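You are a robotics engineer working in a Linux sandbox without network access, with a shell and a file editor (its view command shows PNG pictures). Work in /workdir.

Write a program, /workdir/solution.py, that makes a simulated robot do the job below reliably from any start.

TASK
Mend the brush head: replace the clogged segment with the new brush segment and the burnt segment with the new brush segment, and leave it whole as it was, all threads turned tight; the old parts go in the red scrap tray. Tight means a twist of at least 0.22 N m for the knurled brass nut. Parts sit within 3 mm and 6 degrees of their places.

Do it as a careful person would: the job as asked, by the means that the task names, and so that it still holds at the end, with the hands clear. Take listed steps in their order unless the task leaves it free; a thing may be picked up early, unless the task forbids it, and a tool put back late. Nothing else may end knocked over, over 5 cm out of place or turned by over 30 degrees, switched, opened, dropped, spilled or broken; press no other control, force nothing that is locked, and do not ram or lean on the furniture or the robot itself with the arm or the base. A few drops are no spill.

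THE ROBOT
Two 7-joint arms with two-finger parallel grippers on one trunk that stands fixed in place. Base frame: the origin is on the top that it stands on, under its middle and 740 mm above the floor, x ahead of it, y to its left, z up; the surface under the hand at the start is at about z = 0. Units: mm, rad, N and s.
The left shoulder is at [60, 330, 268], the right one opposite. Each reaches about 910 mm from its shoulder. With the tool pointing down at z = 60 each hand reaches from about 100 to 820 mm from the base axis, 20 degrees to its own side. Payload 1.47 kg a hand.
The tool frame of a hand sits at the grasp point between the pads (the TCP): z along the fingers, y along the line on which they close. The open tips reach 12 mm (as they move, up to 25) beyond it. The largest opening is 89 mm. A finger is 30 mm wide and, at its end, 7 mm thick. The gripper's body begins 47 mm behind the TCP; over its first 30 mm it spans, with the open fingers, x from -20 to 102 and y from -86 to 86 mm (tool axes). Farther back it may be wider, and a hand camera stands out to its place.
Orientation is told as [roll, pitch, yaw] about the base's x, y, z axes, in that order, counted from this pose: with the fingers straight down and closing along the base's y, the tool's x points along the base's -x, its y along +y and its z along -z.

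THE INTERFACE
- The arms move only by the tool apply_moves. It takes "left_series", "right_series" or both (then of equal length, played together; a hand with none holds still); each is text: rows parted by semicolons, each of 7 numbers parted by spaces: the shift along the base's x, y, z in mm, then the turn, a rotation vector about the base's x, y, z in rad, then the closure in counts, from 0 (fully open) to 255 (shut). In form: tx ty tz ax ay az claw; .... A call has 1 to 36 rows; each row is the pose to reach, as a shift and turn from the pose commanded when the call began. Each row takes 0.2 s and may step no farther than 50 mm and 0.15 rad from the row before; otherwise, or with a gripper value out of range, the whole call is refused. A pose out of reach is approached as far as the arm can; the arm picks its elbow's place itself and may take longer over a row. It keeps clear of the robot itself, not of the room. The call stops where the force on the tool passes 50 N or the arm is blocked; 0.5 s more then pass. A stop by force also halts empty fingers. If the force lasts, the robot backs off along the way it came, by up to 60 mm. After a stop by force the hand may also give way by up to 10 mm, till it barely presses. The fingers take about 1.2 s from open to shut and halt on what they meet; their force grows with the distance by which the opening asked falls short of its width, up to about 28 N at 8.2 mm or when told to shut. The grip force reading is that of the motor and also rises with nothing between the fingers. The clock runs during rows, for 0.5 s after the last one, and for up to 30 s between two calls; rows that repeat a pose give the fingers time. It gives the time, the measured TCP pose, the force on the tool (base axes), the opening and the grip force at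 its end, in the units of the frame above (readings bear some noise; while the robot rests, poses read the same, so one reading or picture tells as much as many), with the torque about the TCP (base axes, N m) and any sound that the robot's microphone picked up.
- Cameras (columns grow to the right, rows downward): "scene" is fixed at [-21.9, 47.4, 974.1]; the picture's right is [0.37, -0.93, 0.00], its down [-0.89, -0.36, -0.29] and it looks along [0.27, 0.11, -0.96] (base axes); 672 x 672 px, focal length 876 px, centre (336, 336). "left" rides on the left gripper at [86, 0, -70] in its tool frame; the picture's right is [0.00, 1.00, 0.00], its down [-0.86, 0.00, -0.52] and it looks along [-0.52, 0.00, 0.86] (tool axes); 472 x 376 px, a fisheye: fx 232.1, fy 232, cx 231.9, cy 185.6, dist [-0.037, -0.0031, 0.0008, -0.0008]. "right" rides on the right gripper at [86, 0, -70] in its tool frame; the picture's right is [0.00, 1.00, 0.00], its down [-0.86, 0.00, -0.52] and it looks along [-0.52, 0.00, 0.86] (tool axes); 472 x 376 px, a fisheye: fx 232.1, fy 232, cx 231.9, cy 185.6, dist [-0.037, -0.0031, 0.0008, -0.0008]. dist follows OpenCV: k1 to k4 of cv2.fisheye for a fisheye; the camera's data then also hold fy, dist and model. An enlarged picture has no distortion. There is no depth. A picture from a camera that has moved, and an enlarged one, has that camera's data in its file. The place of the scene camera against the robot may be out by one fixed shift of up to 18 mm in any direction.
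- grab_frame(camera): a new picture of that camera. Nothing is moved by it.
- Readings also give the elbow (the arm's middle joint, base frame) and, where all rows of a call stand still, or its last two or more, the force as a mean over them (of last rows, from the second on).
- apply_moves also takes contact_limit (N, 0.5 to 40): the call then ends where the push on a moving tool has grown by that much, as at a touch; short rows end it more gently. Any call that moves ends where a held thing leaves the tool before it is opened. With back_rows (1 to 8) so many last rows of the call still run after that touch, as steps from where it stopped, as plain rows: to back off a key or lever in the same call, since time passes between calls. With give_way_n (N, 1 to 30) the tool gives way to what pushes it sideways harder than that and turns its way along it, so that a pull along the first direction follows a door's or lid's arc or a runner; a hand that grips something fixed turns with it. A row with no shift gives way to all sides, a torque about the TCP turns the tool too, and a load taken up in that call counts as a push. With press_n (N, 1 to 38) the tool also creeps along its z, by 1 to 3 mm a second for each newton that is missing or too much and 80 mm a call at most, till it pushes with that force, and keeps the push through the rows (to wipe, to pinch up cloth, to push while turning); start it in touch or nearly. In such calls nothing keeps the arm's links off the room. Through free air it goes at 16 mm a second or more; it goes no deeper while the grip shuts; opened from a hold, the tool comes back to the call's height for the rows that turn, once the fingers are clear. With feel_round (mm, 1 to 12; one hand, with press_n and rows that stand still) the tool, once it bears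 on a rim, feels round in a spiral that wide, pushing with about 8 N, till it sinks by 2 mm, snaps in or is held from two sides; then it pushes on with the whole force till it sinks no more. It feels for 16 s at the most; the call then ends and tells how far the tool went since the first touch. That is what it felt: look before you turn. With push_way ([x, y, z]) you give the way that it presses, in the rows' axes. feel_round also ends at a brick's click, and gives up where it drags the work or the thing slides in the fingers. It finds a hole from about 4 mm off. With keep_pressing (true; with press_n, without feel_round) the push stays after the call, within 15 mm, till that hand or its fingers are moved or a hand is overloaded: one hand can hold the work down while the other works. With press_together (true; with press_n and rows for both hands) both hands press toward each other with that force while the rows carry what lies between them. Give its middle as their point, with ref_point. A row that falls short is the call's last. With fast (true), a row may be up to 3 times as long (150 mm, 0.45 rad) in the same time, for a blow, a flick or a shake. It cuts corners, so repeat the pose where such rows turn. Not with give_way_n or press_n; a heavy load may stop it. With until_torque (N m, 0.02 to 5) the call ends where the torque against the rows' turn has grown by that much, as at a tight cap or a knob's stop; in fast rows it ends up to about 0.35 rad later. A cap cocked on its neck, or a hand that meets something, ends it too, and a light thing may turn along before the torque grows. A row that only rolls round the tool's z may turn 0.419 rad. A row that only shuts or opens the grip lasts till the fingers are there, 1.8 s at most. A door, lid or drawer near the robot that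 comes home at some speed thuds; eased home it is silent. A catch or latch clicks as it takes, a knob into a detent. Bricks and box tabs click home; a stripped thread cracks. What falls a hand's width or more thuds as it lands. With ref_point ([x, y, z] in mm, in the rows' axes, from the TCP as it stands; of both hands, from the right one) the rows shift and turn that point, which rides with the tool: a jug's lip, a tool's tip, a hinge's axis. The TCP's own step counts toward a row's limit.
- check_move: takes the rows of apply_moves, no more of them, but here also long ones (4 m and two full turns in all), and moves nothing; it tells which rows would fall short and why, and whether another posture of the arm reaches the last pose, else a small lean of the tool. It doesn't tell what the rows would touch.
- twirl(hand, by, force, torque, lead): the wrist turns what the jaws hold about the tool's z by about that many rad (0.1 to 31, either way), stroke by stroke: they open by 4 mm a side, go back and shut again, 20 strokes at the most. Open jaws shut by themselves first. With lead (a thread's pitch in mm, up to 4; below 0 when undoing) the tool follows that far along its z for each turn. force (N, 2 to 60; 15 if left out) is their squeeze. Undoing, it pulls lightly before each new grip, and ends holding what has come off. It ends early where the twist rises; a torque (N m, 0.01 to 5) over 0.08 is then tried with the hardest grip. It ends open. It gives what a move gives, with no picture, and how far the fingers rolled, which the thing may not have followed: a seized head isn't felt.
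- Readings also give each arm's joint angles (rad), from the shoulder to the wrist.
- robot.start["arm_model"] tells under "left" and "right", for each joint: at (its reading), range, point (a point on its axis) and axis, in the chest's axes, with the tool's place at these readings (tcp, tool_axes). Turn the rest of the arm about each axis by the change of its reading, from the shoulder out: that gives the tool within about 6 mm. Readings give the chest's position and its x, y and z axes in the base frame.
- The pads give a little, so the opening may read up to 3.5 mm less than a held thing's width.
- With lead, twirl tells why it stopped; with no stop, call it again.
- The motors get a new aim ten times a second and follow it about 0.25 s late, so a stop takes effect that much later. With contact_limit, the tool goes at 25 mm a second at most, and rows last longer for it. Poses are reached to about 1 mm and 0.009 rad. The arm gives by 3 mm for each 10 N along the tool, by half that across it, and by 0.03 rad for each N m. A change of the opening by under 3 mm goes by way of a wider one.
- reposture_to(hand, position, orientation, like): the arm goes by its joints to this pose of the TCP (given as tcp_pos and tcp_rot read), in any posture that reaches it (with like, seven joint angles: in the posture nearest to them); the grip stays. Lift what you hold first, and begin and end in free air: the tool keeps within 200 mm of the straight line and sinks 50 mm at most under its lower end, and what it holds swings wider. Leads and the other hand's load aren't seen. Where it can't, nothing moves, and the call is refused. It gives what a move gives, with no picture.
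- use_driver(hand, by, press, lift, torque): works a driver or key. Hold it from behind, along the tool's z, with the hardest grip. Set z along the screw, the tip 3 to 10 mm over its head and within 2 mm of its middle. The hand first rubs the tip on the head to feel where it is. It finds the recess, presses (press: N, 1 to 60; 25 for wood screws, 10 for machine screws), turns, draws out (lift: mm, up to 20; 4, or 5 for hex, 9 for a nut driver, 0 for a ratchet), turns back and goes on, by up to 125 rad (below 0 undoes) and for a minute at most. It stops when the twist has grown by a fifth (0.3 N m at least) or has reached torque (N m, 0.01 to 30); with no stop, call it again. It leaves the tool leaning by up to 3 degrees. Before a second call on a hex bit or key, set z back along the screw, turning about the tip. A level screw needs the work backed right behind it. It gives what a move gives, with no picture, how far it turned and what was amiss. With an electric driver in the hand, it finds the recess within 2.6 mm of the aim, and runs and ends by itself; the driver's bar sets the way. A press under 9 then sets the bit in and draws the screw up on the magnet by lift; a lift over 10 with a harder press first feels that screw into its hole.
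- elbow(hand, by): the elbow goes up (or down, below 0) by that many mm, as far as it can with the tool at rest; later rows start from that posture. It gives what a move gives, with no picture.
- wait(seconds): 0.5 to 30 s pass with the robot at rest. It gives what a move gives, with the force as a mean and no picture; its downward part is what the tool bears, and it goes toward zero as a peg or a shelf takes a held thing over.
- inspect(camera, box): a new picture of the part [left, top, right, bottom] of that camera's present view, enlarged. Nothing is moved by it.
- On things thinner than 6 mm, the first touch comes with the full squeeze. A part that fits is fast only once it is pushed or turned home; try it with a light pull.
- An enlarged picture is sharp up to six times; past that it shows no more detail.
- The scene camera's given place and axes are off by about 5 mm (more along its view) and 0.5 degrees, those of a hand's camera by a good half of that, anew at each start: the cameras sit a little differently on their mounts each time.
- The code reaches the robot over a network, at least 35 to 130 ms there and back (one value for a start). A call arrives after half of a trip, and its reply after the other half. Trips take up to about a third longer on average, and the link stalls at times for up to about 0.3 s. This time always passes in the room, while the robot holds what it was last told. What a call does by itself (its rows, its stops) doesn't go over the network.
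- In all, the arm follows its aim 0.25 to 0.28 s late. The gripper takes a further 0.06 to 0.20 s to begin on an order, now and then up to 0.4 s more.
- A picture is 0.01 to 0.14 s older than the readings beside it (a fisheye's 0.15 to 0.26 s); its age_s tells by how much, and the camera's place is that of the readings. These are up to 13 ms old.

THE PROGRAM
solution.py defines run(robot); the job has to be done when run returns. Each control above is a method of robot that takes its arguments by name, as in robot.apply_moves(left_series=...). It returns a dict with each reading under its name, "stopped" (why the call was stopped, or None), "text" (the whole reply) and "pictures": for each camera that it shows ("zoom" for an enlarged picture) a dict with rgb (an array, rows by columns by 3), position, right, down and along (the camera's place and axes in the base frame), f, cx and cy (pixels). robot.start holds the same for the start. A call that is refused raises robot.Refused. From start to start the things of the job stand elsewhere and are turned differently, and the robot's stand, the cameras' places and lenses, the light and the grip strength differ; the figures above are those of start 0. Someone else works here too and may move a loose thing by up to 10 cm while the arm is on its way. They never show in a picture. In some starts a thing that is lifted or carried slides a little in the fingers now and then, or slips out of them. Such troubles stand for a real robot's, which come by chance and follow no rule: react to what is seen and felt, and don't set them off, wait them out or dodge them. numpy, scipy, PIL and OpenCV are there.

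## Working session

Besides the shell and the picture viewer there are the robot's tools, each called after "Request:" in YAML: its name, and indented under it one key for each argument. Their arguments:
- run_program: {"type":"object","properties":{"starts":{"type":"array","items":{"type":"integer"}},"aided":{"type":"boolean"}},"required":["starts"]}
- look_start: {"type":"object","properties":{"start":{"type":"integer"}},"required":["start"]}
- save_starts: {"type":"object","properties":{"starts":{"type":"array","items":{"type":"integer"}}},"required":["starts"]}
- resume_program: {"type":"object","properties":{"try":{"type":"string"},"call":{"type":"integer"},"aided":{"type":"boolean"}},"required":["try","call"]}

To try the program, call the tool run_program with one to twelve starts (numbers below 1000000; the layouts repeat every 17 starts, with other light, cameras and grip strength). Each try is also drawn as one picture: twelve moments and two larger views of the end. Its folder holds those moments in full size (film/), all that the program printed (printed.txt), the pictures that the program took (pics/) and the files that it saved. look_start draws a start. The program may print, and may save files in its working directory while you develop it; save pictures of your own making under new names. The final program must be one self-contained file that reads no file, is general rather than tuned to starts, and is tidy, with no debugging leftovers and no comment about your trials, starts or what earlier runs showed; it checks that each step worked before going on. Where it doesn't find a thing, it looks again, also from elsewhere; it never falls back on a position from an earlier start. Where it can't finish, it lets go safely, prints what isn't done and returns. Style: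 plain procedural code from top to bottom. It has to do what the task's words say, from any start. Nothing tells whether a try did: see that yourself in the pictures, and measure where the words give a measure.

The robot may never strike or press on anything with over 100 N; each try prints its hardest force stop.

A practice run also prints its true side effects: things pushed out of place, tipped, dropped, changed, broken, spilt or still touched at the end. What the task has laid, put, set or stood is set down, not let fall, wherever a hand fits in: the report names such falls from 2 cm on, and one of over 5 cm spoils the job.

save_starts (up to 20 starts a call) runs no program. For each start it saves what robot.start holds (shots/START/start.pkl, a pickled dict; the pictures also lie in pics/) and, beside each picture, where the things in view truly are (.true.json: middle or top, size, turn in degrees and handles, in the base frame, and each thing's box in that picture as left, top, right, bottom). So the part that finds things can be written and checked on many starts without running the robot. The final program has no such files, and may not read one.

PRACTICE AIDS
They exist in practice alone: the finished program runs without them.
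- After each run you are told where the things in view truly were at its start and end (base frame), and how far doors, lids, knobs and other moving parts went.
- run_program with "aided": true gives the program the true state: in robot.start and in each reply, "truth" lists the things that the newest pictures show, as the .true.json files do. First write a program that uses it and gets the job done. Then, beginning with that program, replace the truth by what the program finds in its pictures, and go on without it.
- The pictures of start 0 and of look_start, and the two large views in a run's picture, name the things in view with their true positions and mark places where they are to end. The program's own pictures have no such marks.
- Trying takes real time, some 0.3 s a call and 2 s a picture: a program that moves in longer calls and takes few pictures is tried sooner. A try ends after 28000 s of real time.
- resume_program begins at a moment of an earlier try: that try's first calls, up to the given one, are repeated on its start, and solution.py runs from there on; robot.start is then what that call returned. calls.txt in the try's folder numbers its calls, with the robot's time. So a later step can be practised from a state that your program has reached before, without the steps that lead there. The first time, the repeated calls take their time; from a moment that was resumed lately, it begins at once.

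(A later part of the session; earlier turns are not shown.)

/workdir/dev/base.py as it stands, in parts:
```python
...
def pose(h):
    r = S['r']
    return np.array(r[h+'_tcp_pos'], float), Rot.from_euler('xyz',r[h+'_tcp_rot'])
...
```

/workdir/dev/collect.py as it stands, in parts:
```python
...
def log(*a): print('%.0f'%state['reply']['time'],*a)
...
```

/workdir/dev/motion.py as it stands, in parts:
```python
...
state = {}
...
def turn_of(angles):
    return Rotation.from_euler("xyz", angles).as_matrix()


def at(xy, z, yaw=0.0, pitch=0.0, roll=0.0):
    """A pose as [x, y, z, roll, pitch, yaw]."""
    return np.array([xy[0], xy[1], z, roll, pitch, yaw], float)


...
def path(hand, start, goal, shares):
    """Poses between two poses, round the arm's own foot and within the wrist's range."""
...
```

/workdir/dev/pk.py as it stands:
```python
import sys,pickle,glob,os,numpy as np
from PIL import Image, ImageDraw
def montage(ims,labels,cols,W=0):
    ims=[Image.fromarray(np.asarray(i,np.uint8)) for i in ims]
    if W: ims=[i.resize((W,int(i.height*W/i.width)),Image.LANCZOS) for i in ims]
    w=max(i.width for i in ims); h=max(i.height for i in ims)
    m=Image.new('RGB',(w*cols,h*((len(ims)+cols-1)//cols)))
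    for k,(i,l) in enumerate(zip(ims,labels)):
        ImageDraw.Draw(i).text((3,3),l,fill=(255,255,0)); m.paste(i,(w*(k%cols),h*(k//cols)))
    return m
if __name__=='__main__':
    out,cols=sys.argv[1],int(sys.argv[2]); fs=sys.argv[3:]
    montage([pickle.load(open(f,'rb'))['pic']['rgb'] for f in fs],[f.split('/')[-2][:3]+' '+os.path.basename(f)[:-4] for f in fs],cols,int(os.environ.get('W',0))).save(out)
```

View /tmp/a.png

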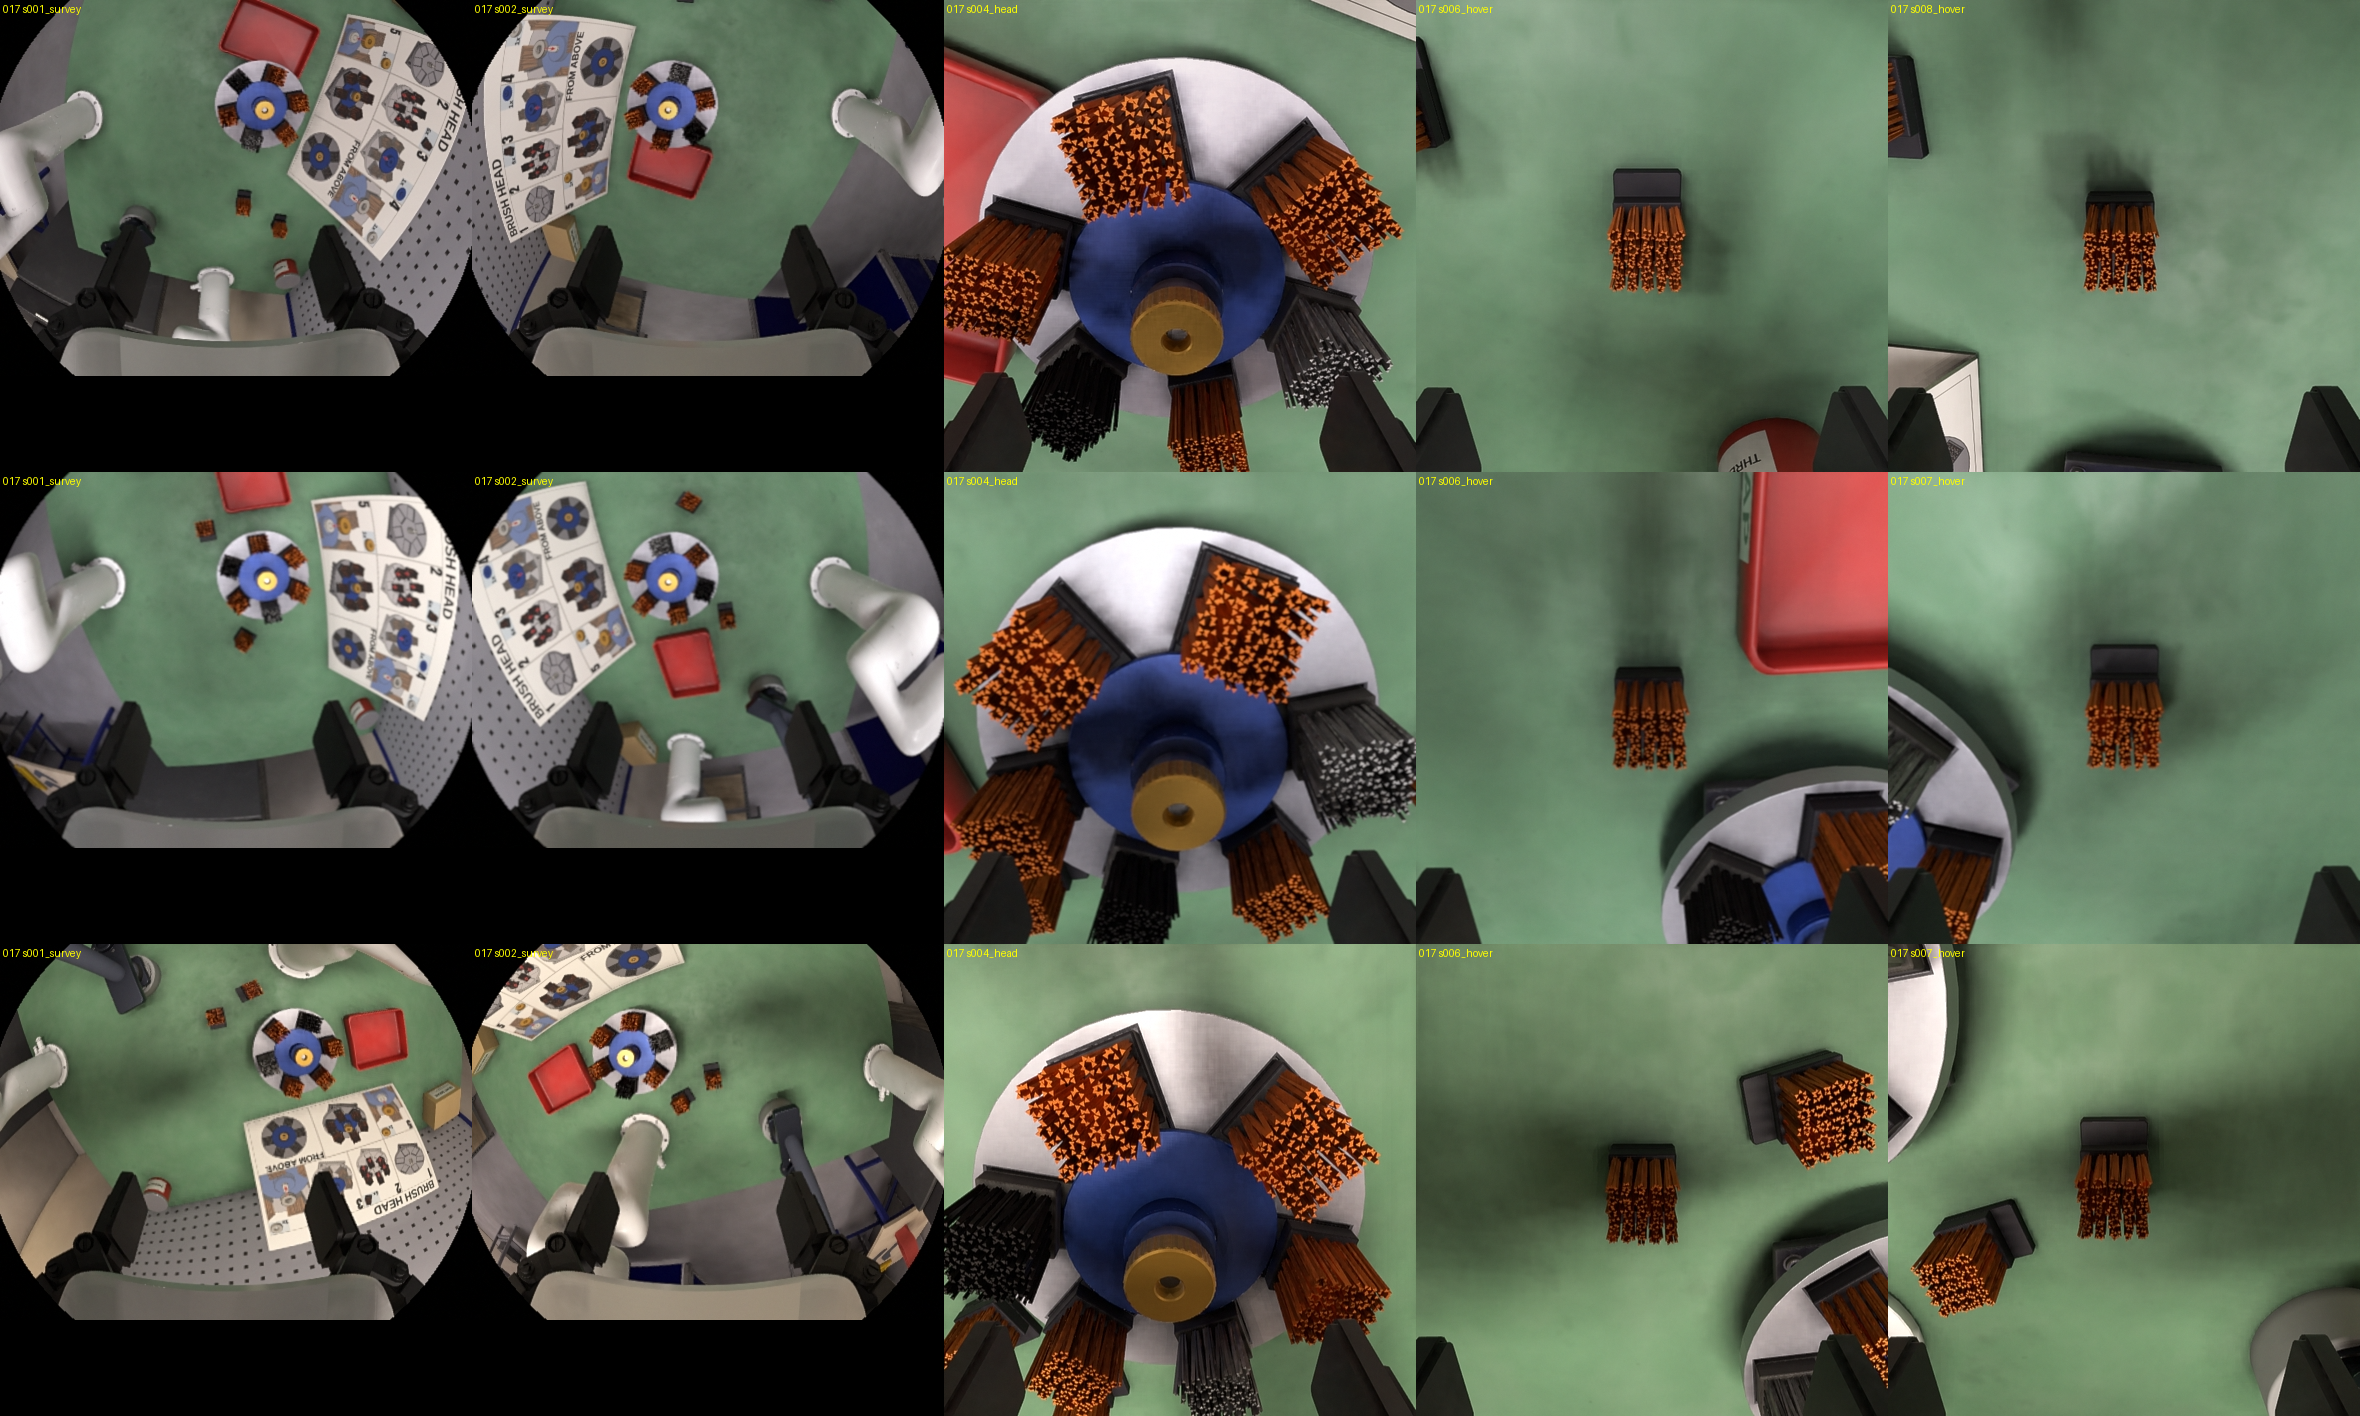

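```bash
cd /workdir
python3 - <<'EOF'
import pickle,numpy as np
for f in ['runs/017_start2/s001_survey.pkl','runs/017_start2/s004_head.pkl']:
    d=pickle.load(open('/workdir/'+f,'rb')); print({k:(v if k!='rgb' else (v.shape,v.dtype)) for k,v in d['pic'].items()}, d['pose'])
st=pickle.load(open('/workdir/shots/2/start.pkl','rb')); print(st.keys()); print({k:(v if k!='rgb' else v.shape) for k,v in st['pictures']['scene'].items()})
import cv2
def px(f,pts):
    im=cv2.blur(pickle.load(open('/workdir/runs/'+f,'rb'))['pic']['rgb'],(5,5)); print(f,[im[y,x].tolist() for x,y in pts])
px('017_start2/s004_head.pkl',[(235,90),(20,20),(205,350),(160,270),(20,150),(380,420)])
for s in range(17):
    st=pickle.load(open(f'/workdir/shots/{s}/start.pkl','rb')); o=[]
    for c in ('scene','left','right'):
        im=cv2.blur(st['pictures'][c]['rgb'],(5,5)).reshape(-1,3).astype(float)
        m=(im[:,1]>1.08*(im[:,0]+im[:,2])/2+3)&(im[:,1]>im[:,2])&(im[:,1]>0.97*im[:,0])
        if m.sum()>500: a=np.median(im[m]/im[m][:,1:2],0); o.append(f'{c[0]} {a[0]:.2f} {a[2]:.2f} {np.median(im[m,1]):.0f} {m.mean():.2f}')
    print(s,*o,sep=' | ')
EOF
```

```text
{'position': array([421.7, 234.9, 490. ]), 'right': array([ 8.849e-01, -4.658e-01,  1.000e-04]), 'down': array([-0.3995, -0.7587,  0.5146]), 'along': array([-0.2396, -0.4554, -0.8574]), 'f': 232.1, 'cx': 231.9, 'cy': 185.6, 'fy': 232.0, 'dist': array([-0.037 , -0.0031,  0.0008, -0.0008]), 'model': 'fisheye', 'age_s': 0.207, 'rgb': ((376, 472, 3), dtype('uint8'))} [ 3.820e+02  1.593e+02  4.201e+02  0.000e+00  3.000e-03 -2.056e+00]
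{'position': array([511.2,  90.2, 209.7]), 'right': array([-0.4702, -0.8826,  0.0031]), 'down': array([-0.7548,  0.404 ,  0.5166]), 'along': array([-0.4572,  0.2406, -0.8562]), 'f': 386.3, 'cx': 235.6, 'cy': 299.9, 'age_s': 0.221, 'rgb': ((472, 472, 3), dtype('uint8'))} [4.355e+02 1.311e+02 1.398e+02 4.000e-03 2.000e-03 2.651e+00]
dict_keys(['stopped', 'text', 'time', 'left_tcp_pos', 'left_tcp_rot', 'left_ft_force', 'left_wrist_torque', 'left_opening', 'left_grasp_force', 'left_joint angles', 'left_elbow', 'right_tcp_pos', 'right_tcp_rot', 'right_ft_force', 'right_wrist_torque', 'right_opening', 'right_grasp_force', 'right_joint angles', 'right_elbow', 'chest position', 'chest axes', 'pictures', 'arm_model'])
{'position': array([316.5, 416.5, 946.3]), 'right': array([-0.9559, -0.2935,  0.    ]), 'down': array([-0.2711,  0.8828, -0.3837]), 'along': array([ 0.1126, -0.3668, -0.9234]), 'f': 751.8, 'cx': 336.0, 'cy': 336.0, 'age_s': 0.094, 'rgb': (672, 672, 3)}
017_start2/s004_head.pkl [[182, 173, 182], [103, 122, 97], [123, 89, 38], [31, 38, 72], [194, 72, 70], [78, 92, 74]]
0 | s 0.79 0.79 76 0.47 | l 0.75 0.80 96 0.31 | r 0.79 0.80 108 0.22
1 | s 0.83 0.78 95 0.58 | l 0.80 0.79 115 0.44 | r 0.76 0.82 112 0.25
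2 | s 0.80 0.77 86 0.45 | l 0.79 0.79 117 0.39 | r 0.76 0.80 126 0.42
3 | s 0.81 0.75 97 0.47 | l 0.81 0.77 112 0.30 | r 0.80 0.78 120 0.31
4 | s 0.78 0.81 100 0.54 | l 0.78 0.82 152 0.42 | r 0.81 0.80 126 0.34
5 | s 0.81 0.73 124 0.43 | l 0.82 0.74 146 0.42 | r 0.83 0.74 137 0.21
6 | s 0.79 0.82 126 0.54 | l 0.79 0.81 115 0.39 | r 0.76 0.82 109 0.32
7 | s 0.77 0.78 89 0.49 | l 0.78 0.77 118 0.45 | r 0.80 0.77 134 0.24
8 | s 0.75 0.85 114 0.54 | l 0.78 0.82 112 0.38 | r 0.80 0.79 106 0.27
9 | s 0.78 0.81 114 0.50 | l 0.82 0.78 124 0.28 | r 0.79 0.81 156 0.45
10 | s 0.76 0.80 125 0.56 | l 0.82 0.78 138 0.46 | r 0.79 0.78 135 0.31
11 | s 0.79 0.79 97 0.59 | l 0.76 0.79 114 0.42 | r 0.78 0.78 104 0.40
12 | s 0.84 0.76 73 0.50 | l 0.77 0.78 101 0.27 | r 0.77 0.79 110 0.45
13 | s 0.75 0.77 101 0.56 | l 0.77 0.77 107 0.43 | r 0.77 0.78 104 0.34
14 | s 0.77 0.82 75 0.51 | l 0.79 0.79 84 0.25 | r 0.79 0.81 109 0.32
15 | s 0.79 0.77 122 0.38 | l 0.82 0.75 121 0.26 | r 0.81 0.73 109 0.35
16 | s 0.77 0.81 95 0.47 | l 0.77 0.80 133 0.43 | r 0.81 0.75 128 0.34
```

```bash
cd /workdir && cat > dev/vision.py <<'EOF'
# ---------------------------------------------------------------- pictures
def ramp(values, low, high):
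    return np.clip((values - low) / (high - low), 0.0, 1.0)


def colour_maps(rgb):
    """How much each pixel looks like each material (0 to 1), and plain shades to find edges in."""
    r, g, b = np.moveaxis(rgb.astype(np.float32), 2, 0)
    smooth = cv2.GaussianBlur(rgb.astype(np.float32), (0, 0), 1.0)
    hue, _, value = np.moveaxis(cv2.cvtColor(smooth, cv2.COLOR_RGB2HSV), 2, 0)
    hue = (hue + 60) % 360 - 60
    strength = (value - smooth.min(axis=2)) / (value + 12)

    def band(low, high, least):
        return ramp(hue, low - 3, low + 3) * ramp(-hue, -high - 3, -high + 3) * ramp(strength, least - 0.06, least + 0.06)

    maps = {"mat": band(70, 160, 0.11), "red": band(-20, 7, 0.4), "orange": band(9, 31, 0.4),
            "brass": band(31, 58, 0.36), "blue": band(205, 250, 0.33)}
    maps["grey"] = np.clip(1 - sum(maps.values()), 0, 1) * ramp(-strength, -0.4, -0.28)
    level = np.percentile(value, 75)
    maps["dark"] = maps["grey"] * ramp(-value, -1.0 * level, -0.75 * level)
    maps["steel"] = maps["grey"] * ramp(value, 0.25 * level, 0.45 * level)
    maps.update(brightness=np.log(b + g + 30), darkness=-np.log(r + g + b + 60),
                blueness=(b - r) / (b + r + 30), yellowness=(g - b) / (g + b + 30))
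    return maps


def camera_of(picture, mount=None):
    """The camera's place and axes, corrected by how it really sits on the hand."""
    position, axes = picture["position"], np.array([picture[k] for k in ("right", "down", "along")])
    if picture["hand"] is None:
        return position, axes
    mount = state["mount"][picture["hand"]] if mount is None else mount
    turn = Rotation.from_rotvec(picture["tool"] @ mount[3:]).as_matrix()
    return position + picture["tool"] @ mount[:3], axes @ turn.T


def project(picture, points, mount=None):
    position, axes = camera_of(picture, mount)
    local = (np.asarray(points, float) - position) @ axes.T
    side = np.maximum(np.hypot(local[..., 0], local[..., 1]), 1e-9)
    angle = np.arctan2(side, local[..., 2])
    if picture.get("model") == "fisheye":
        radius = angle * (1 + sum(k * angle ** (2 * n + 2) for n, k in enumerate(picture["dist"])))
    else:
        radius = np.tan(np.minimum(angle, 1.45))
    focal = np.array([picture["f"], picture.get("fy", picture["f"])])
    pixels = local[..., :2] * (radius / side)[..., None] * focal + [picture["cx"], picture["cy"]]
    return np.where(angle[..., None] < 1.4, pixels, -1e4)


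def sample(image, pixels):
    pixels = np.asarray(pixels, np.float32) - 0.5
    return cv2.remap(image, pixels[..., 0], pixels[..., 1], cv2.INTER_LINEAR, borderValue=0)


def ring(radius, *heights):
    around = np.linspace(0, 2 * np.pi, 72, endpoint=False)
    return np.array([[radius * np.cos(a), radius * np.sin(a), z] for z in heights for a in around])


def brick(x0, x1, half_width, *heights):
    return np.array([[x, y, z] for x in (x0, x1) for y in (-half_width, half_width) for z in heights], float)


def placed(points, pose):
    return points @ turn_of(pose[3:]).T + pose[:3]


def edges_of(picture, solid, pose, shade, reach, mount=None):
    """Look for a convex solid's outline within reach (mm) of where the pose puts it.

    Returns the solid's points on the outline, the pixels found, the normals and the weights."""
    corners = project(picture, placed(solid, pose), mount)
    hull = cv2.convexHull(corners.astype(np.float32), returnPoints=False).ravel()
    loop = np.r_[hull, hull[0]]
    length = np.r_[0, np.cumsum(np.linalg.norm(np.diff(corners[loop], axis=0), axis=1))]
    stations = np.linspace(0, length[-1], 100, endpoint=False) + length[-1] / 200
    side = np.searchsorted(length, stations) - 1
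    points = np.stack([np.interp(stations, length, solid[loop, k]) for k in range(3)], axis=1)
    pixels = project(picture, placed(points, pose), mount)
    along = corners[loop[side + 1]] - corners[loop[side]]
    along /= np.linalg.norm(along, axis=1, keepdims=True)
    normals = along[:, ::-1] * [1, -1]
    normals *= np.sign(np.sum(normals * (pixels - corners[hull].mean(axis=0))))
    reach *= picture["f"] / np.linalg.norm(pose[:3] - picture["position"])
    offsets = np.arange(-reach - 2, reach + 2.01, 0.25)
    lines = pixels[:, None] + offsets[:, None] * normals[:, None]
    profile = sum(sample(picture["maps"][shade], lines + k * along[:, None]) for k in (-1.5, 0, 1.5)) / 3
    fall = -gaussian_filter1d(profile, 3.5, axis=1, order=1, mode="nearest")
    best = np.argmax(fall * np.exp(-0.5 * (offsets / reach) ** 2), axis=1)
    rows = np.arange(len(best))
    for _ in range(3):
        best = np.clip(best, 1, len(offsets) - 2)
        best = best + np.sign(fall[rows, best + 1] - fall[rows, best - 1]).astype(int) * (
            np.maximum(fall[rows, best + 1], fall[rows, best - 1]) > fall[rows, best])
    size = np.array(picture["rgb"].shape[1::-1])
    inside = np.all((lines > 2) & (lines < size - 2), axis=(1, 2)) & (np.abs(offsets[best]) < reach + 1)
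    weights = ramp(fall[rows, best], 0.002, 0.012) * inside
    return points, pixels + offsets[best, None] * normals, normals, weights


def fit_edges(pictures, model, pose, free, reaches, mount=None):
    """Refine the free ones of the pose's six numbers (and the mount, if given) on the model's outlines.

    The model lists (solid, shade, weight). Returns the pose, the mount and the share of edges that agree."""
    def unpack(x):
        moved = np.array(pose, float)
        moved[free] = x[:len(free)]
        return moved, (None if mount is None else x[len(free):])

    def misses(x, found):
        moved, sitting = unpack(x)
        return np.concatenate([weights * np.sum((project(picture, placed(points, moved), sitting) - pixels) * normals, axis=1)
                               for picture, points, pixels, normals, weights in found])

    def cost(x, found):
        prior = [] if mount is None else x[len(free):] / [8, 8, 8, 0.02, 0.02, 0.02]
        return np.r_[misses(x, found), prior]

    x = np.r_[np.array(pose, float)[free], [] if mount is None else mount]
    for reach in reaches:
        moved, sitting = unpack(x)
        found = []
        for picture in pictures:
            for solid, shade, weight in model:
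                points, pixels, normals, weights = edges_of(picture, solid, moved, shade, reach, sitting)
                found.append((picture, points, pixels, normals, weight * weights))
        x = least_squares(cost, x, args=(found,), loss="cauchy", f_scale=max(0.5, reach / 2), x_scale="jac", max_nfev=12).x
    weights = np.concatenate([item[4] for item in found])
    agree = np.mean((np.abs(misses(x, found)) < weights) & (weights > 0.2))
    state["found"] = found
    return *unpack(x), agree
EOF
cat > dev/off.py <<'EOF'
import sys,glob,pickle,numpy as np,cv2
sys.path.insert(0,'/workdir/dev')
from pk import montage
from scipy.ndimage import gaussian_filter1d
from scipy.optimize import least_squares
for f in ('motion','vision'): exec(open(f'/workdir/dev/{f}.py').read())
state['mount']={'left':np.zeros(6),'right':np.zeros(6)}
np.set_printoptions(precision=2,suppress=True,linewidth=160)
def load(f):
    d=pickle.load(open(f,'rb')); p=d['pic']
    p.update(hand=d['hand'] if p['rgb'].shape[0]!=672 else None,tool=turn_of(d['pose'][3:]),tcp=d['pose'],maps=colour_maps(p['rgb']),truth=d['truth'],file=f,op=d['op'])
    return p
def tr(p,name): return [t for t in p['truth'] if name in t['name'] and 'centre' in t]
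def draw(p,model,pose,S=2,mount=None,found=True):
    im=cv2.resize(p['rgb'],None,fx=S,fy=S,interpolation=cv2.INTER_CUBIC)
    for solid,*_ in model:
        c=cv2.convexHull(project(p,placed(solid,pose),mount).astype(np.float32))
        cv2.polylines(im,[np.round((c*S-.5)*16).astype(np.int32)],True,(0,255,255),1,cv2.LINE_AA,4)
    if found:
      for q,pts,pix,n,w in state['found']:
        if q is p:
            for a,b in zip(pix,w):
                if b>0.2: cv2.circle(im,tuple(np.round(a*S-.5).astype(int)),1,(255,0,255),-1)
    return im
def classes(p):
    m=p['maps']; col=dict(mat=(0,120,0),red=(255,0,0),orange=(255,130,0),brass=(255,255,0),blue=(0,0,255),dark=(60,60,60))
    im=sum(m[k][...,None]*np.array(v) for k,v in col.items())+(m['grey']-m['dark'])[...,None]*220
    return np.clip(im,0,255).astype(np.uint8)
EOF
cat > /tmp/t.py <<'EOF'
exec(open('/workdir/dev/off.py').read())
fs=['017_start2/s001_survey','017_start12/s002_survey','017_start15/s002_survey','017_start15/s006_hover','017_start2/s004_head','016_start6/s028_high','016_start6/s064_pre','016_start6/s032_arrived']
P=[load(f'/workdir/runs/{f}.pkl') for f in fs]
montage([classes(p) for p in P],fs,4).save('/tmp/a.png')
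EOF
python3 /tmp/t.py
```

```text
(no output)
```

View /tmp/a.png

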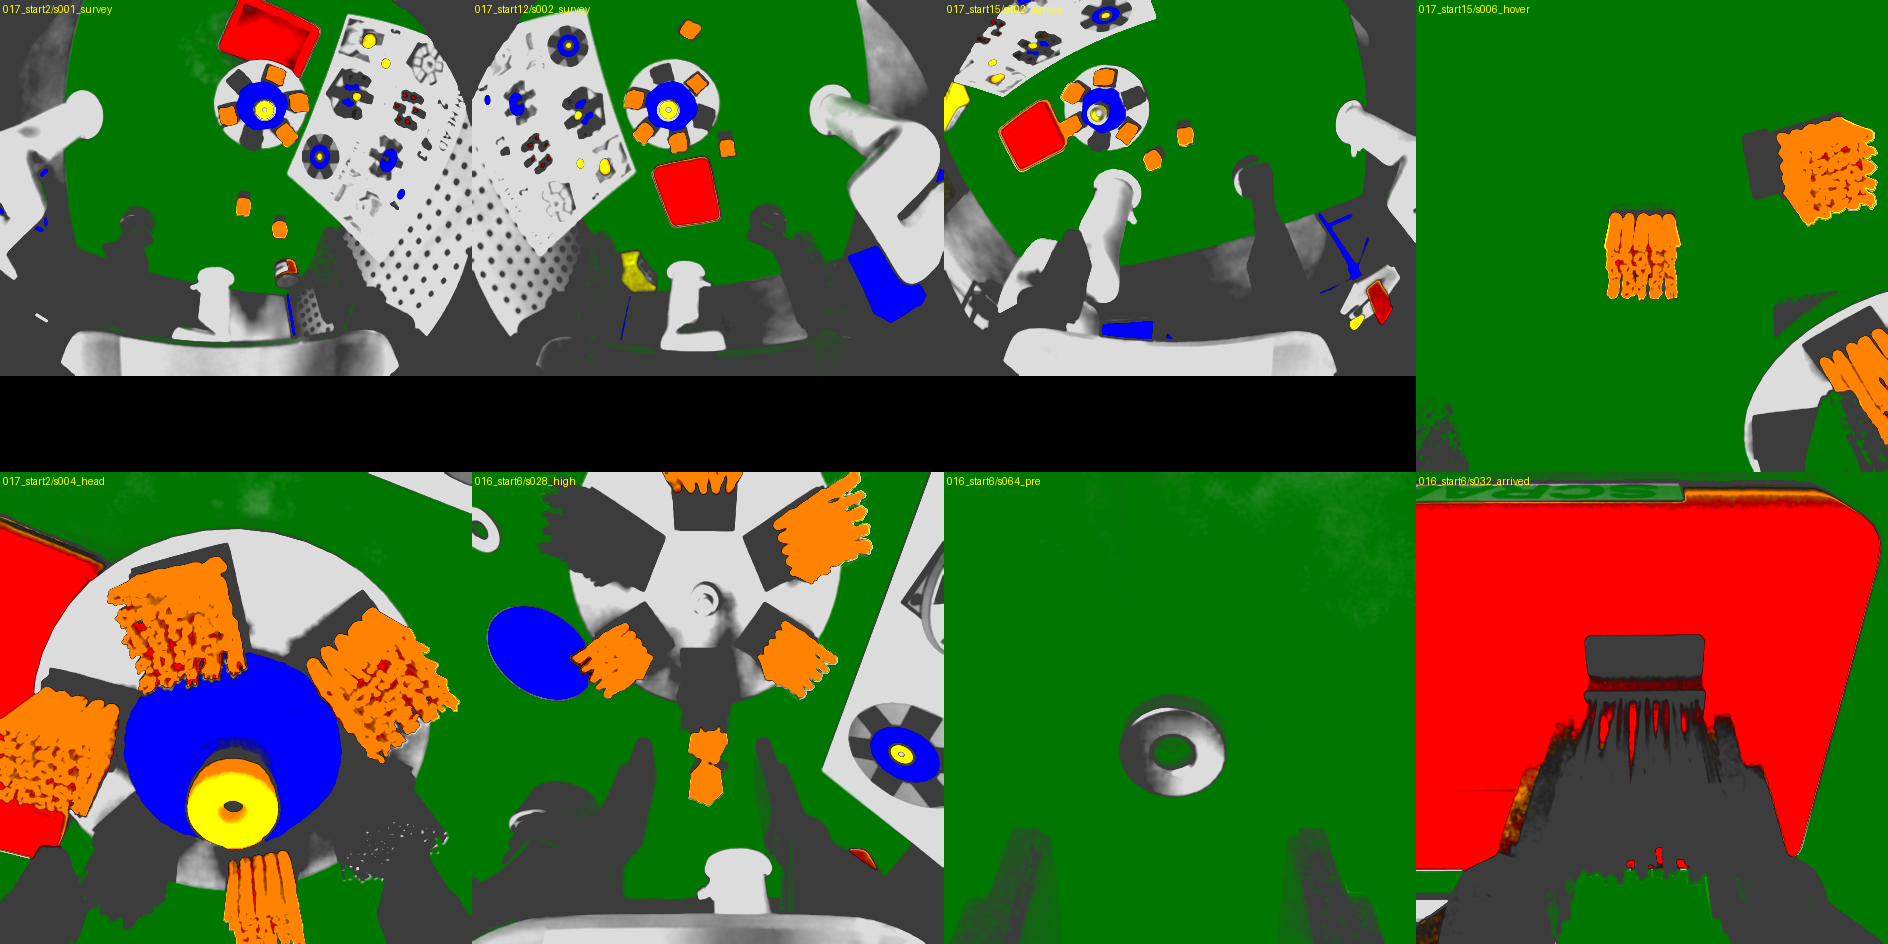

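```bash
cd /workdir && cat > /tmp/t.py <<'EOF'
exec(open('/workdir/dev/off.py').read())
import time
def model(q): return [(ring(q[0],q[1]),'brightness',1),(ring(q[2],q[3],q[4]),'blueness',1),(np.r_[ring(q[5],80+q[6],96-q[6]),ring(q[5]-q[6],80,96)],'yellowness',1)]
q=np.array([92,51,48.5,54,58,17,0.8])
sets=[]
for r in ['016_start6','017_start2','017_start12','017_start15']:
    P=[load(f) for f in sorted(glob.glob(f'/workdir/runs/{r}/s*_head.pkl'))][:3]
    C=np.array(tr(P[0],'nut')[0]['centre'][:2]); t=time.time()
    pose,m,a=fit_edges(P,model(q),at(C+[3,-3],0),[0,1],[10,6,3,1.5,1],np.zeros(6))
    print(r,pose[:2]-C,m[:3],np.degrees(m[3:]),round(a,2),round(time.time()-t,1)); sets.append((P,pose,m))
    if r=='016_start6': montage([draw(p,model(q),pose,mount=m) for p in P[:2]],['']*2,2).save('/tmp/a.png')
    # residual per piece
    F=state['found']; o=[]
    for k in range(3):
        e=np.concatenate([(np.sum((project(p,placed(pts,pose),m)-pix)*n,1))[w>.5] for p,pts,pix,n,w in F[k::3]]); o+=[np.median(e),np.median(abs(e)),len(e)]
    print(np.array(o))
EOF
python3 /tmp/t.py
```

```text
016_start6 [ 0.85 -0.02] [-6.95 -3.24  0.27] [0.1  0.07 2.87] 0.39 0.3
[  0.33   0.71 229.    -0.81   1.2  180.    -0.2    1.16 300.  ]
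017_start2 [-0.46 -0.62] [-2.55 -0.58  3.06] [0.66 0.08 0.1 ] 0.48 0.2
[  0.2    0.63 215.    -0.67   1.07 184.     0.03   0.71 300.  ]
017_start12 [ 0.14 -0.07] [-1.    0.98  0.51] [-0.31  0.6  -0.02] 0.47 0.2
[  0.16   0.68 207.    -0.67   1.26 227.     0.01   0.68 300.  ]
017_start15 [-0.24 -0.05] [-2.47 -0.14  4.48] [0.88 1.02 1.25] 0.47 0.2
[  0.08   0.46 223.    -0.19   1.07 212.     0.01   0.93 300.  ]
```

View /tmp/a.png

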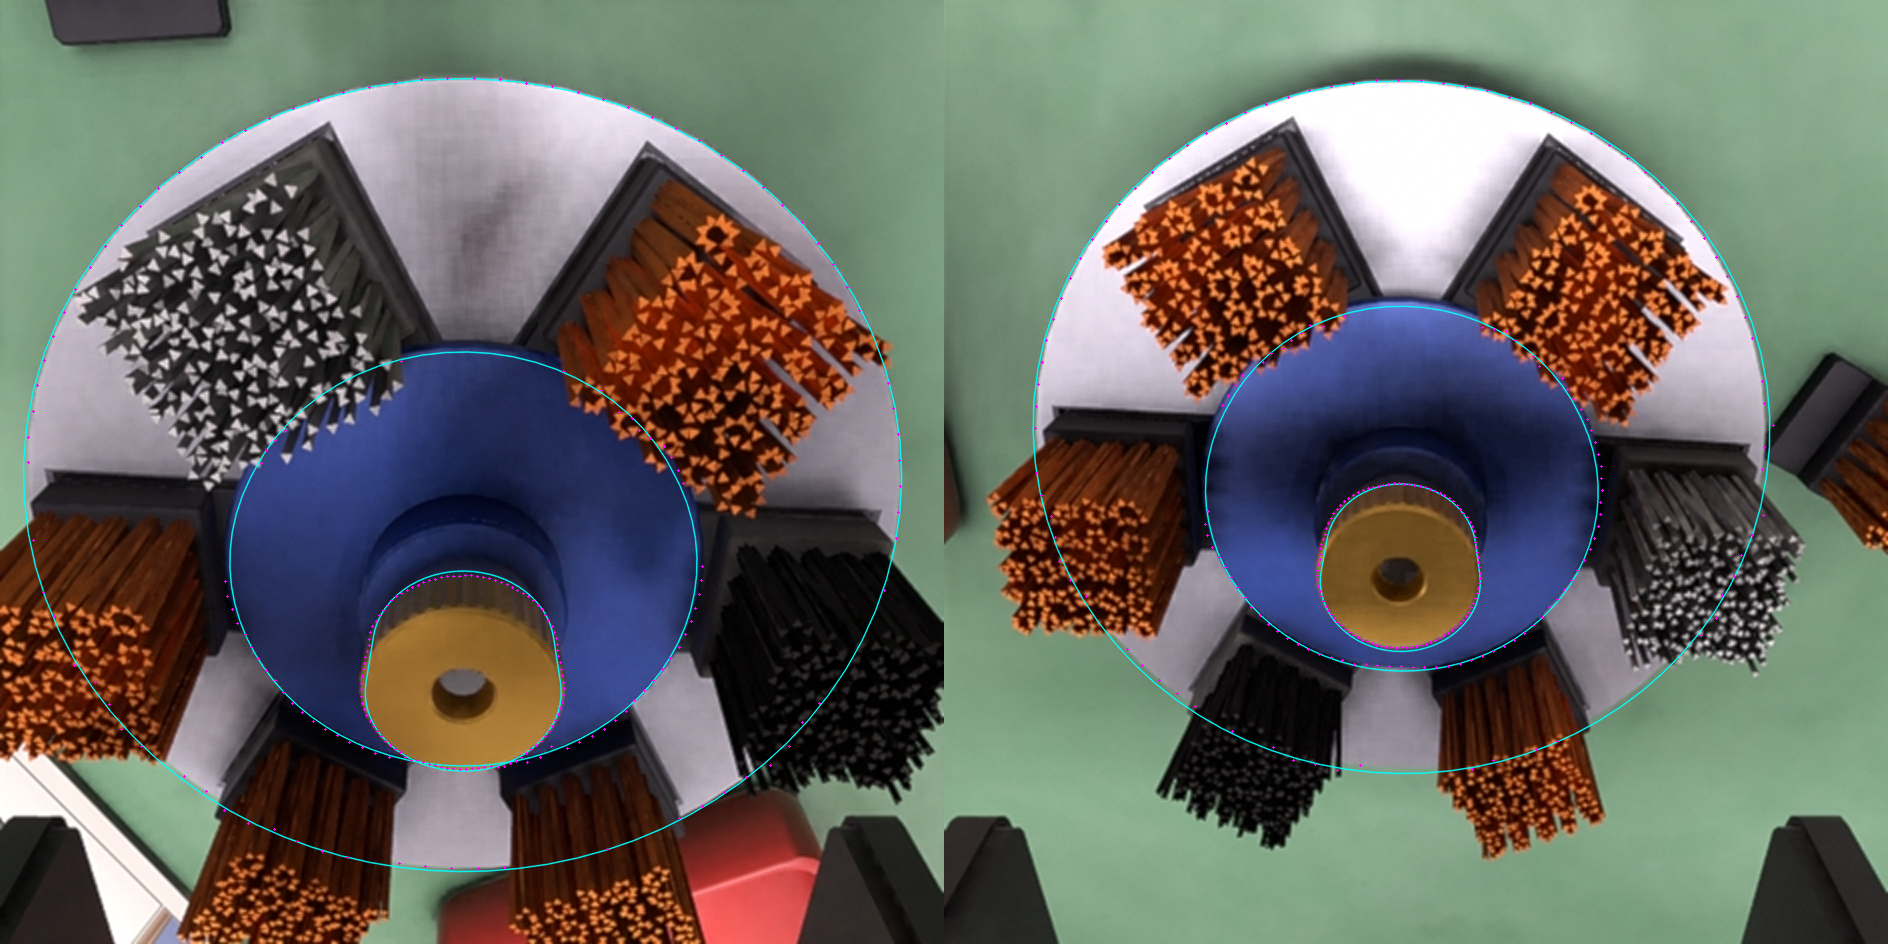

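```bash
cd /workdir && cat > /tmp/t.py <<'EOF'
exec(open('/workdir/dev/off.py').read())
R='/workdir/runs/'
def solids(q): return dict(pl=(ring(q[0],q[1]),'brightness'),disc=(ring(q[2],q[3],q[4]),'blueness'),nut=(np.r_[ring(q[5],q[7]+q[6],96-q[6]),ring(q[5]-q[6],q[7],96)],'yellowness'))
q=np.array([92,51,48.5,54,58,17,0.8,80])
runs=['016_start6','017_start2','017_start12','017_start15']; obs=[]; x=list(q)
for i,r in enumerate(runs):
    for f in sorted(glob.glob(R+r+'/s*_head.pkl')): p=load(f); obs.append((i,p,['pl','disc','nut']))
    C=tr(p,'nut')[0]['centre'][:2]; x+=[*C,0,0,0,0,0,0]
for n in ('027','028','041','042','055','013','020'):
    obs.append((0,load(glob.glob(R+f'016_start6/s{n}*')[0]),['pl']+(['disc'] if n in('013','020') else [])))
x=np.array(x,float)
def un(x,i): y=x[8+8*i:16+8*i]; return at(y[:2],0),y[2:]
for reach in (8,5,3,2,1.5,1.5):
    S=solids(x[:8]); F=[]
    for i,p,ks in obs:
        pose,m=un(x,i)
        for k in ks:
            pts,pix,n,w=edges_of(p,S[k][0],pose,S[k][1],reach,m)
            idx=np.argmin(np.linalg.norm(pts[:,None]-S[k][0],axis=2),1); F.append((i,p,k,idx,pts-S[k][0][idx],pix,n,w))
    def cost(x):
        S=solids(x[:8]); o=[]
        for i,p,k,idx,d,pix,n,w in F:
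            pose,m=un(x,i); o.append(w*np.sum((project(p,placed(S[k][0][idx]+d,pose),m)-pix)*n,1))
        for i in range(4): o.append(un(x,i)[1]/[1,1,1,.002,.002,.002]*0.3)
        return np.concatenate(o)
    x=least_squares(cost,x,loss='cauchy',f_scale=max(.5,reach/3),x_scale='jac',max_nfev=20).x
    print(x[:8],np.median(abs(cost(x))[abs(cost(x))>0]))
for i in range(4): pose,m=un(x,i); print(pose[:2],m[:3],np.degrees(m[3:]))
e=cost(x); print(np.array([np.median(abs(e[100*j:100*j+100][F[j][-1]>.5])) for j in range(len(F))]))
pose,m=un(x,0); S=solids(x[:8])
montage([draw(p,[S[k] for k in ks],pose,mount=m,found=False) for i,p,ks in [obs[3],obs[-6]]],['']*2,2).save('/tmp/a.png')
EOF
python3 /tmp/t.py
```

```text
[87.9  56.15 47.9  60.7  62.38 16.58 -2.92 91.24] 0.831382381944062
[ 88.06  53.    47.99  57.47  59.52  -5.89 -22.73  85.9 ] 0.542632852969941
[ 88.58  53.57  48.32  57.88  60.13  -5.02 -22.08  86.84] 0.46551583216188425
[ 88.67  53.3   48.39  57.55  59.94  -4.29 -21.36  86.57] 0.40213279072092006
[ 88.71  53.19  48.42  57.43  59.87  -3.62 -20.7   86.4 ] 0.37000793128349907
[ 88.68  53.09  48.4   57.28  59.8   -3.07 -20.13  86.29] 0.3706303593217908
[364.88  60.06] [-3.35  1.84 -2.5 ] [-0.    0.13  0.03]
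[434.65 130.34] [0.37 0.75 0.3 ] [ 0.19 -0.04  0.04]
[ 364.26 -130.99] [ 1.02 -0.08 -2.6 ] [ 0.09  0.2  -0.05]
[264.76 250.05] [-0.63  2.96  1.19] [ 0.48  0.53 -0.06]
[0.58 0.5  0.26 0.29 0.57 0.6  0.61 0.38 0.38 1.25 2.05 2.66 0.2  0.45 0.17 0.32 0.47 0.18 0.3  0.42 0.1  0.28 0.44 0.17 0.3  0.55 0.33 0.2  0.69 0.3  0.3
 0.46 0.35 0.25 0.56 0.32 0.2  0.45 0.29 0.66 0.41 0.58 0.42 0.52 0.31 0.95 0.31 0.83]
```

View /tmp/a.png

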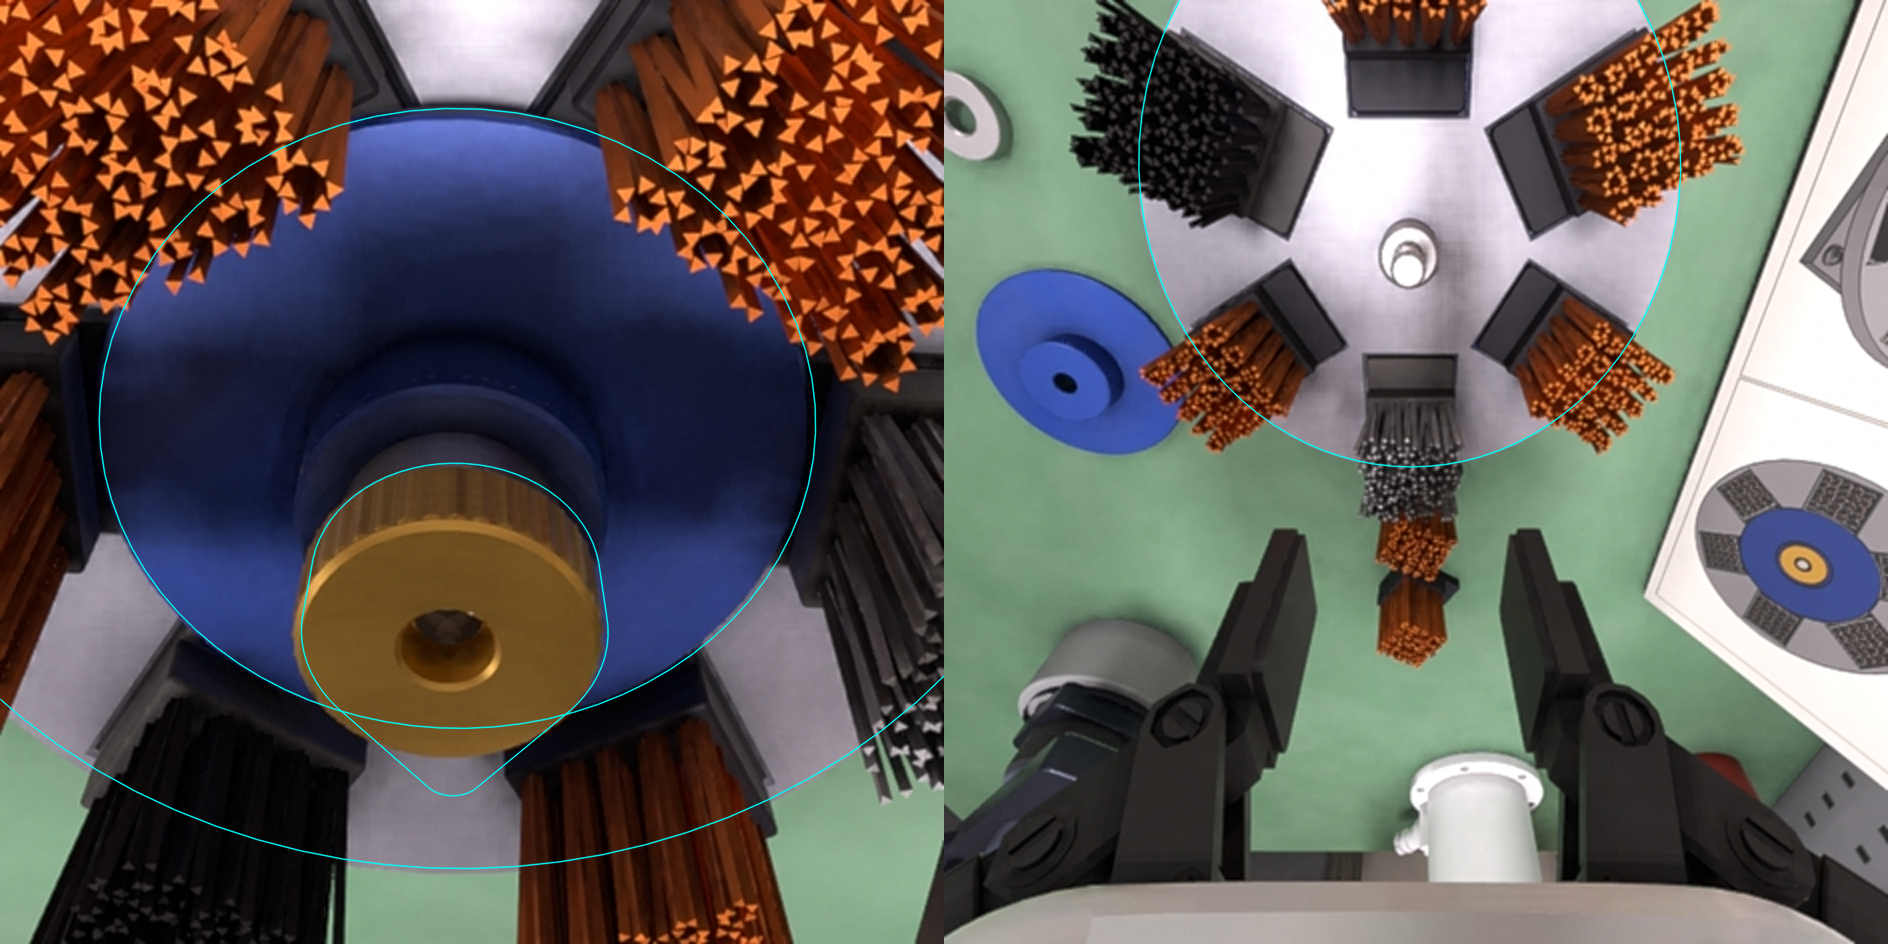

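```bash
cd /workdir && sed -i 's/^def solids(q).*/def solids(q): return dict(pl=(ring(q[0],q[1]),"brightness"),disc=(ring(q[2],q[3],q[4]),"blueness"),nut=(np.r_[ring(q[5],q[7]+1,95),ring(q[5]-1,q[7],96)],"yellowness"))/; s/for i in range(4): o.append(un/o.append((x[3:5]-[54,57])*[30,3])\n        for i in range(4): o.append(un/; s/q=np.array(\[92,51,48.5,54,58/q=np.array([89,51,48.5,54,57/' /tmp/t.py && python3 /tmp/t.py
```

```text
[  88.57   51.19   47.96   54.06   58.67   16.67 3850.75   83.09] 0.7827992501580292
[    88.18     51.8      48.04     56.29     58.52     16.94 -27648.21     84.02] 0.5349319550401846
[     88.33      51.92      48.18      56.18      58.5       16.96 3746487.11      84.02] 0.4606608782799006
[8.86e+01 5.20e+01 4.83e+01 5.61e+01 5.86e+01 1.70e+01 3.27e+10 8.41e+01] 0.39820894408272267
[8.87e+01 5.20e+01 4.84e+01 5.62e+01 5.87e+01 1.70e+01 1.24e+12 8.41e+01] 0.36932686656314173
[8.87e+01 5.20e+01 4.84e+01 5.62e+01 5.87e+01 1.71e+01 2.11e+13 8.41e+01] 0.36115343108598463
[364.87  60.05] [-3.41  1.78 -3.62] [0.01 0.11 0.03]
[434.65 130.34] [ 0.33  0.74 -0.84] [ 0.19 -0.05  0.05]
[ 364.27 -130.99] [ 0.94 -0.06 -3.74] [ 0.09  0.17 -0.05]
[264.77 250.06] [-0.69  2.97  0.05] [ 0.48  0.51 -0.06]
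[0.58 0.46 0.31 0.3  0.55 0.61 0.56 0.41 0.32 0.99 2.11 2.9  0.2  0.43 0.19 0.32 0.48 0.29 0.3  0.41 0.08 0.29 0.46 0.2  0.29 0.52 0.31 0.21 0.72 0.3  0.32
 0.47 0.3  0.27 0.55 0.45 0.18 0.45 0.19 0.67 0.44 0.64 0.47 0.52 0.3  0.93 0.31 0.8 ]
```

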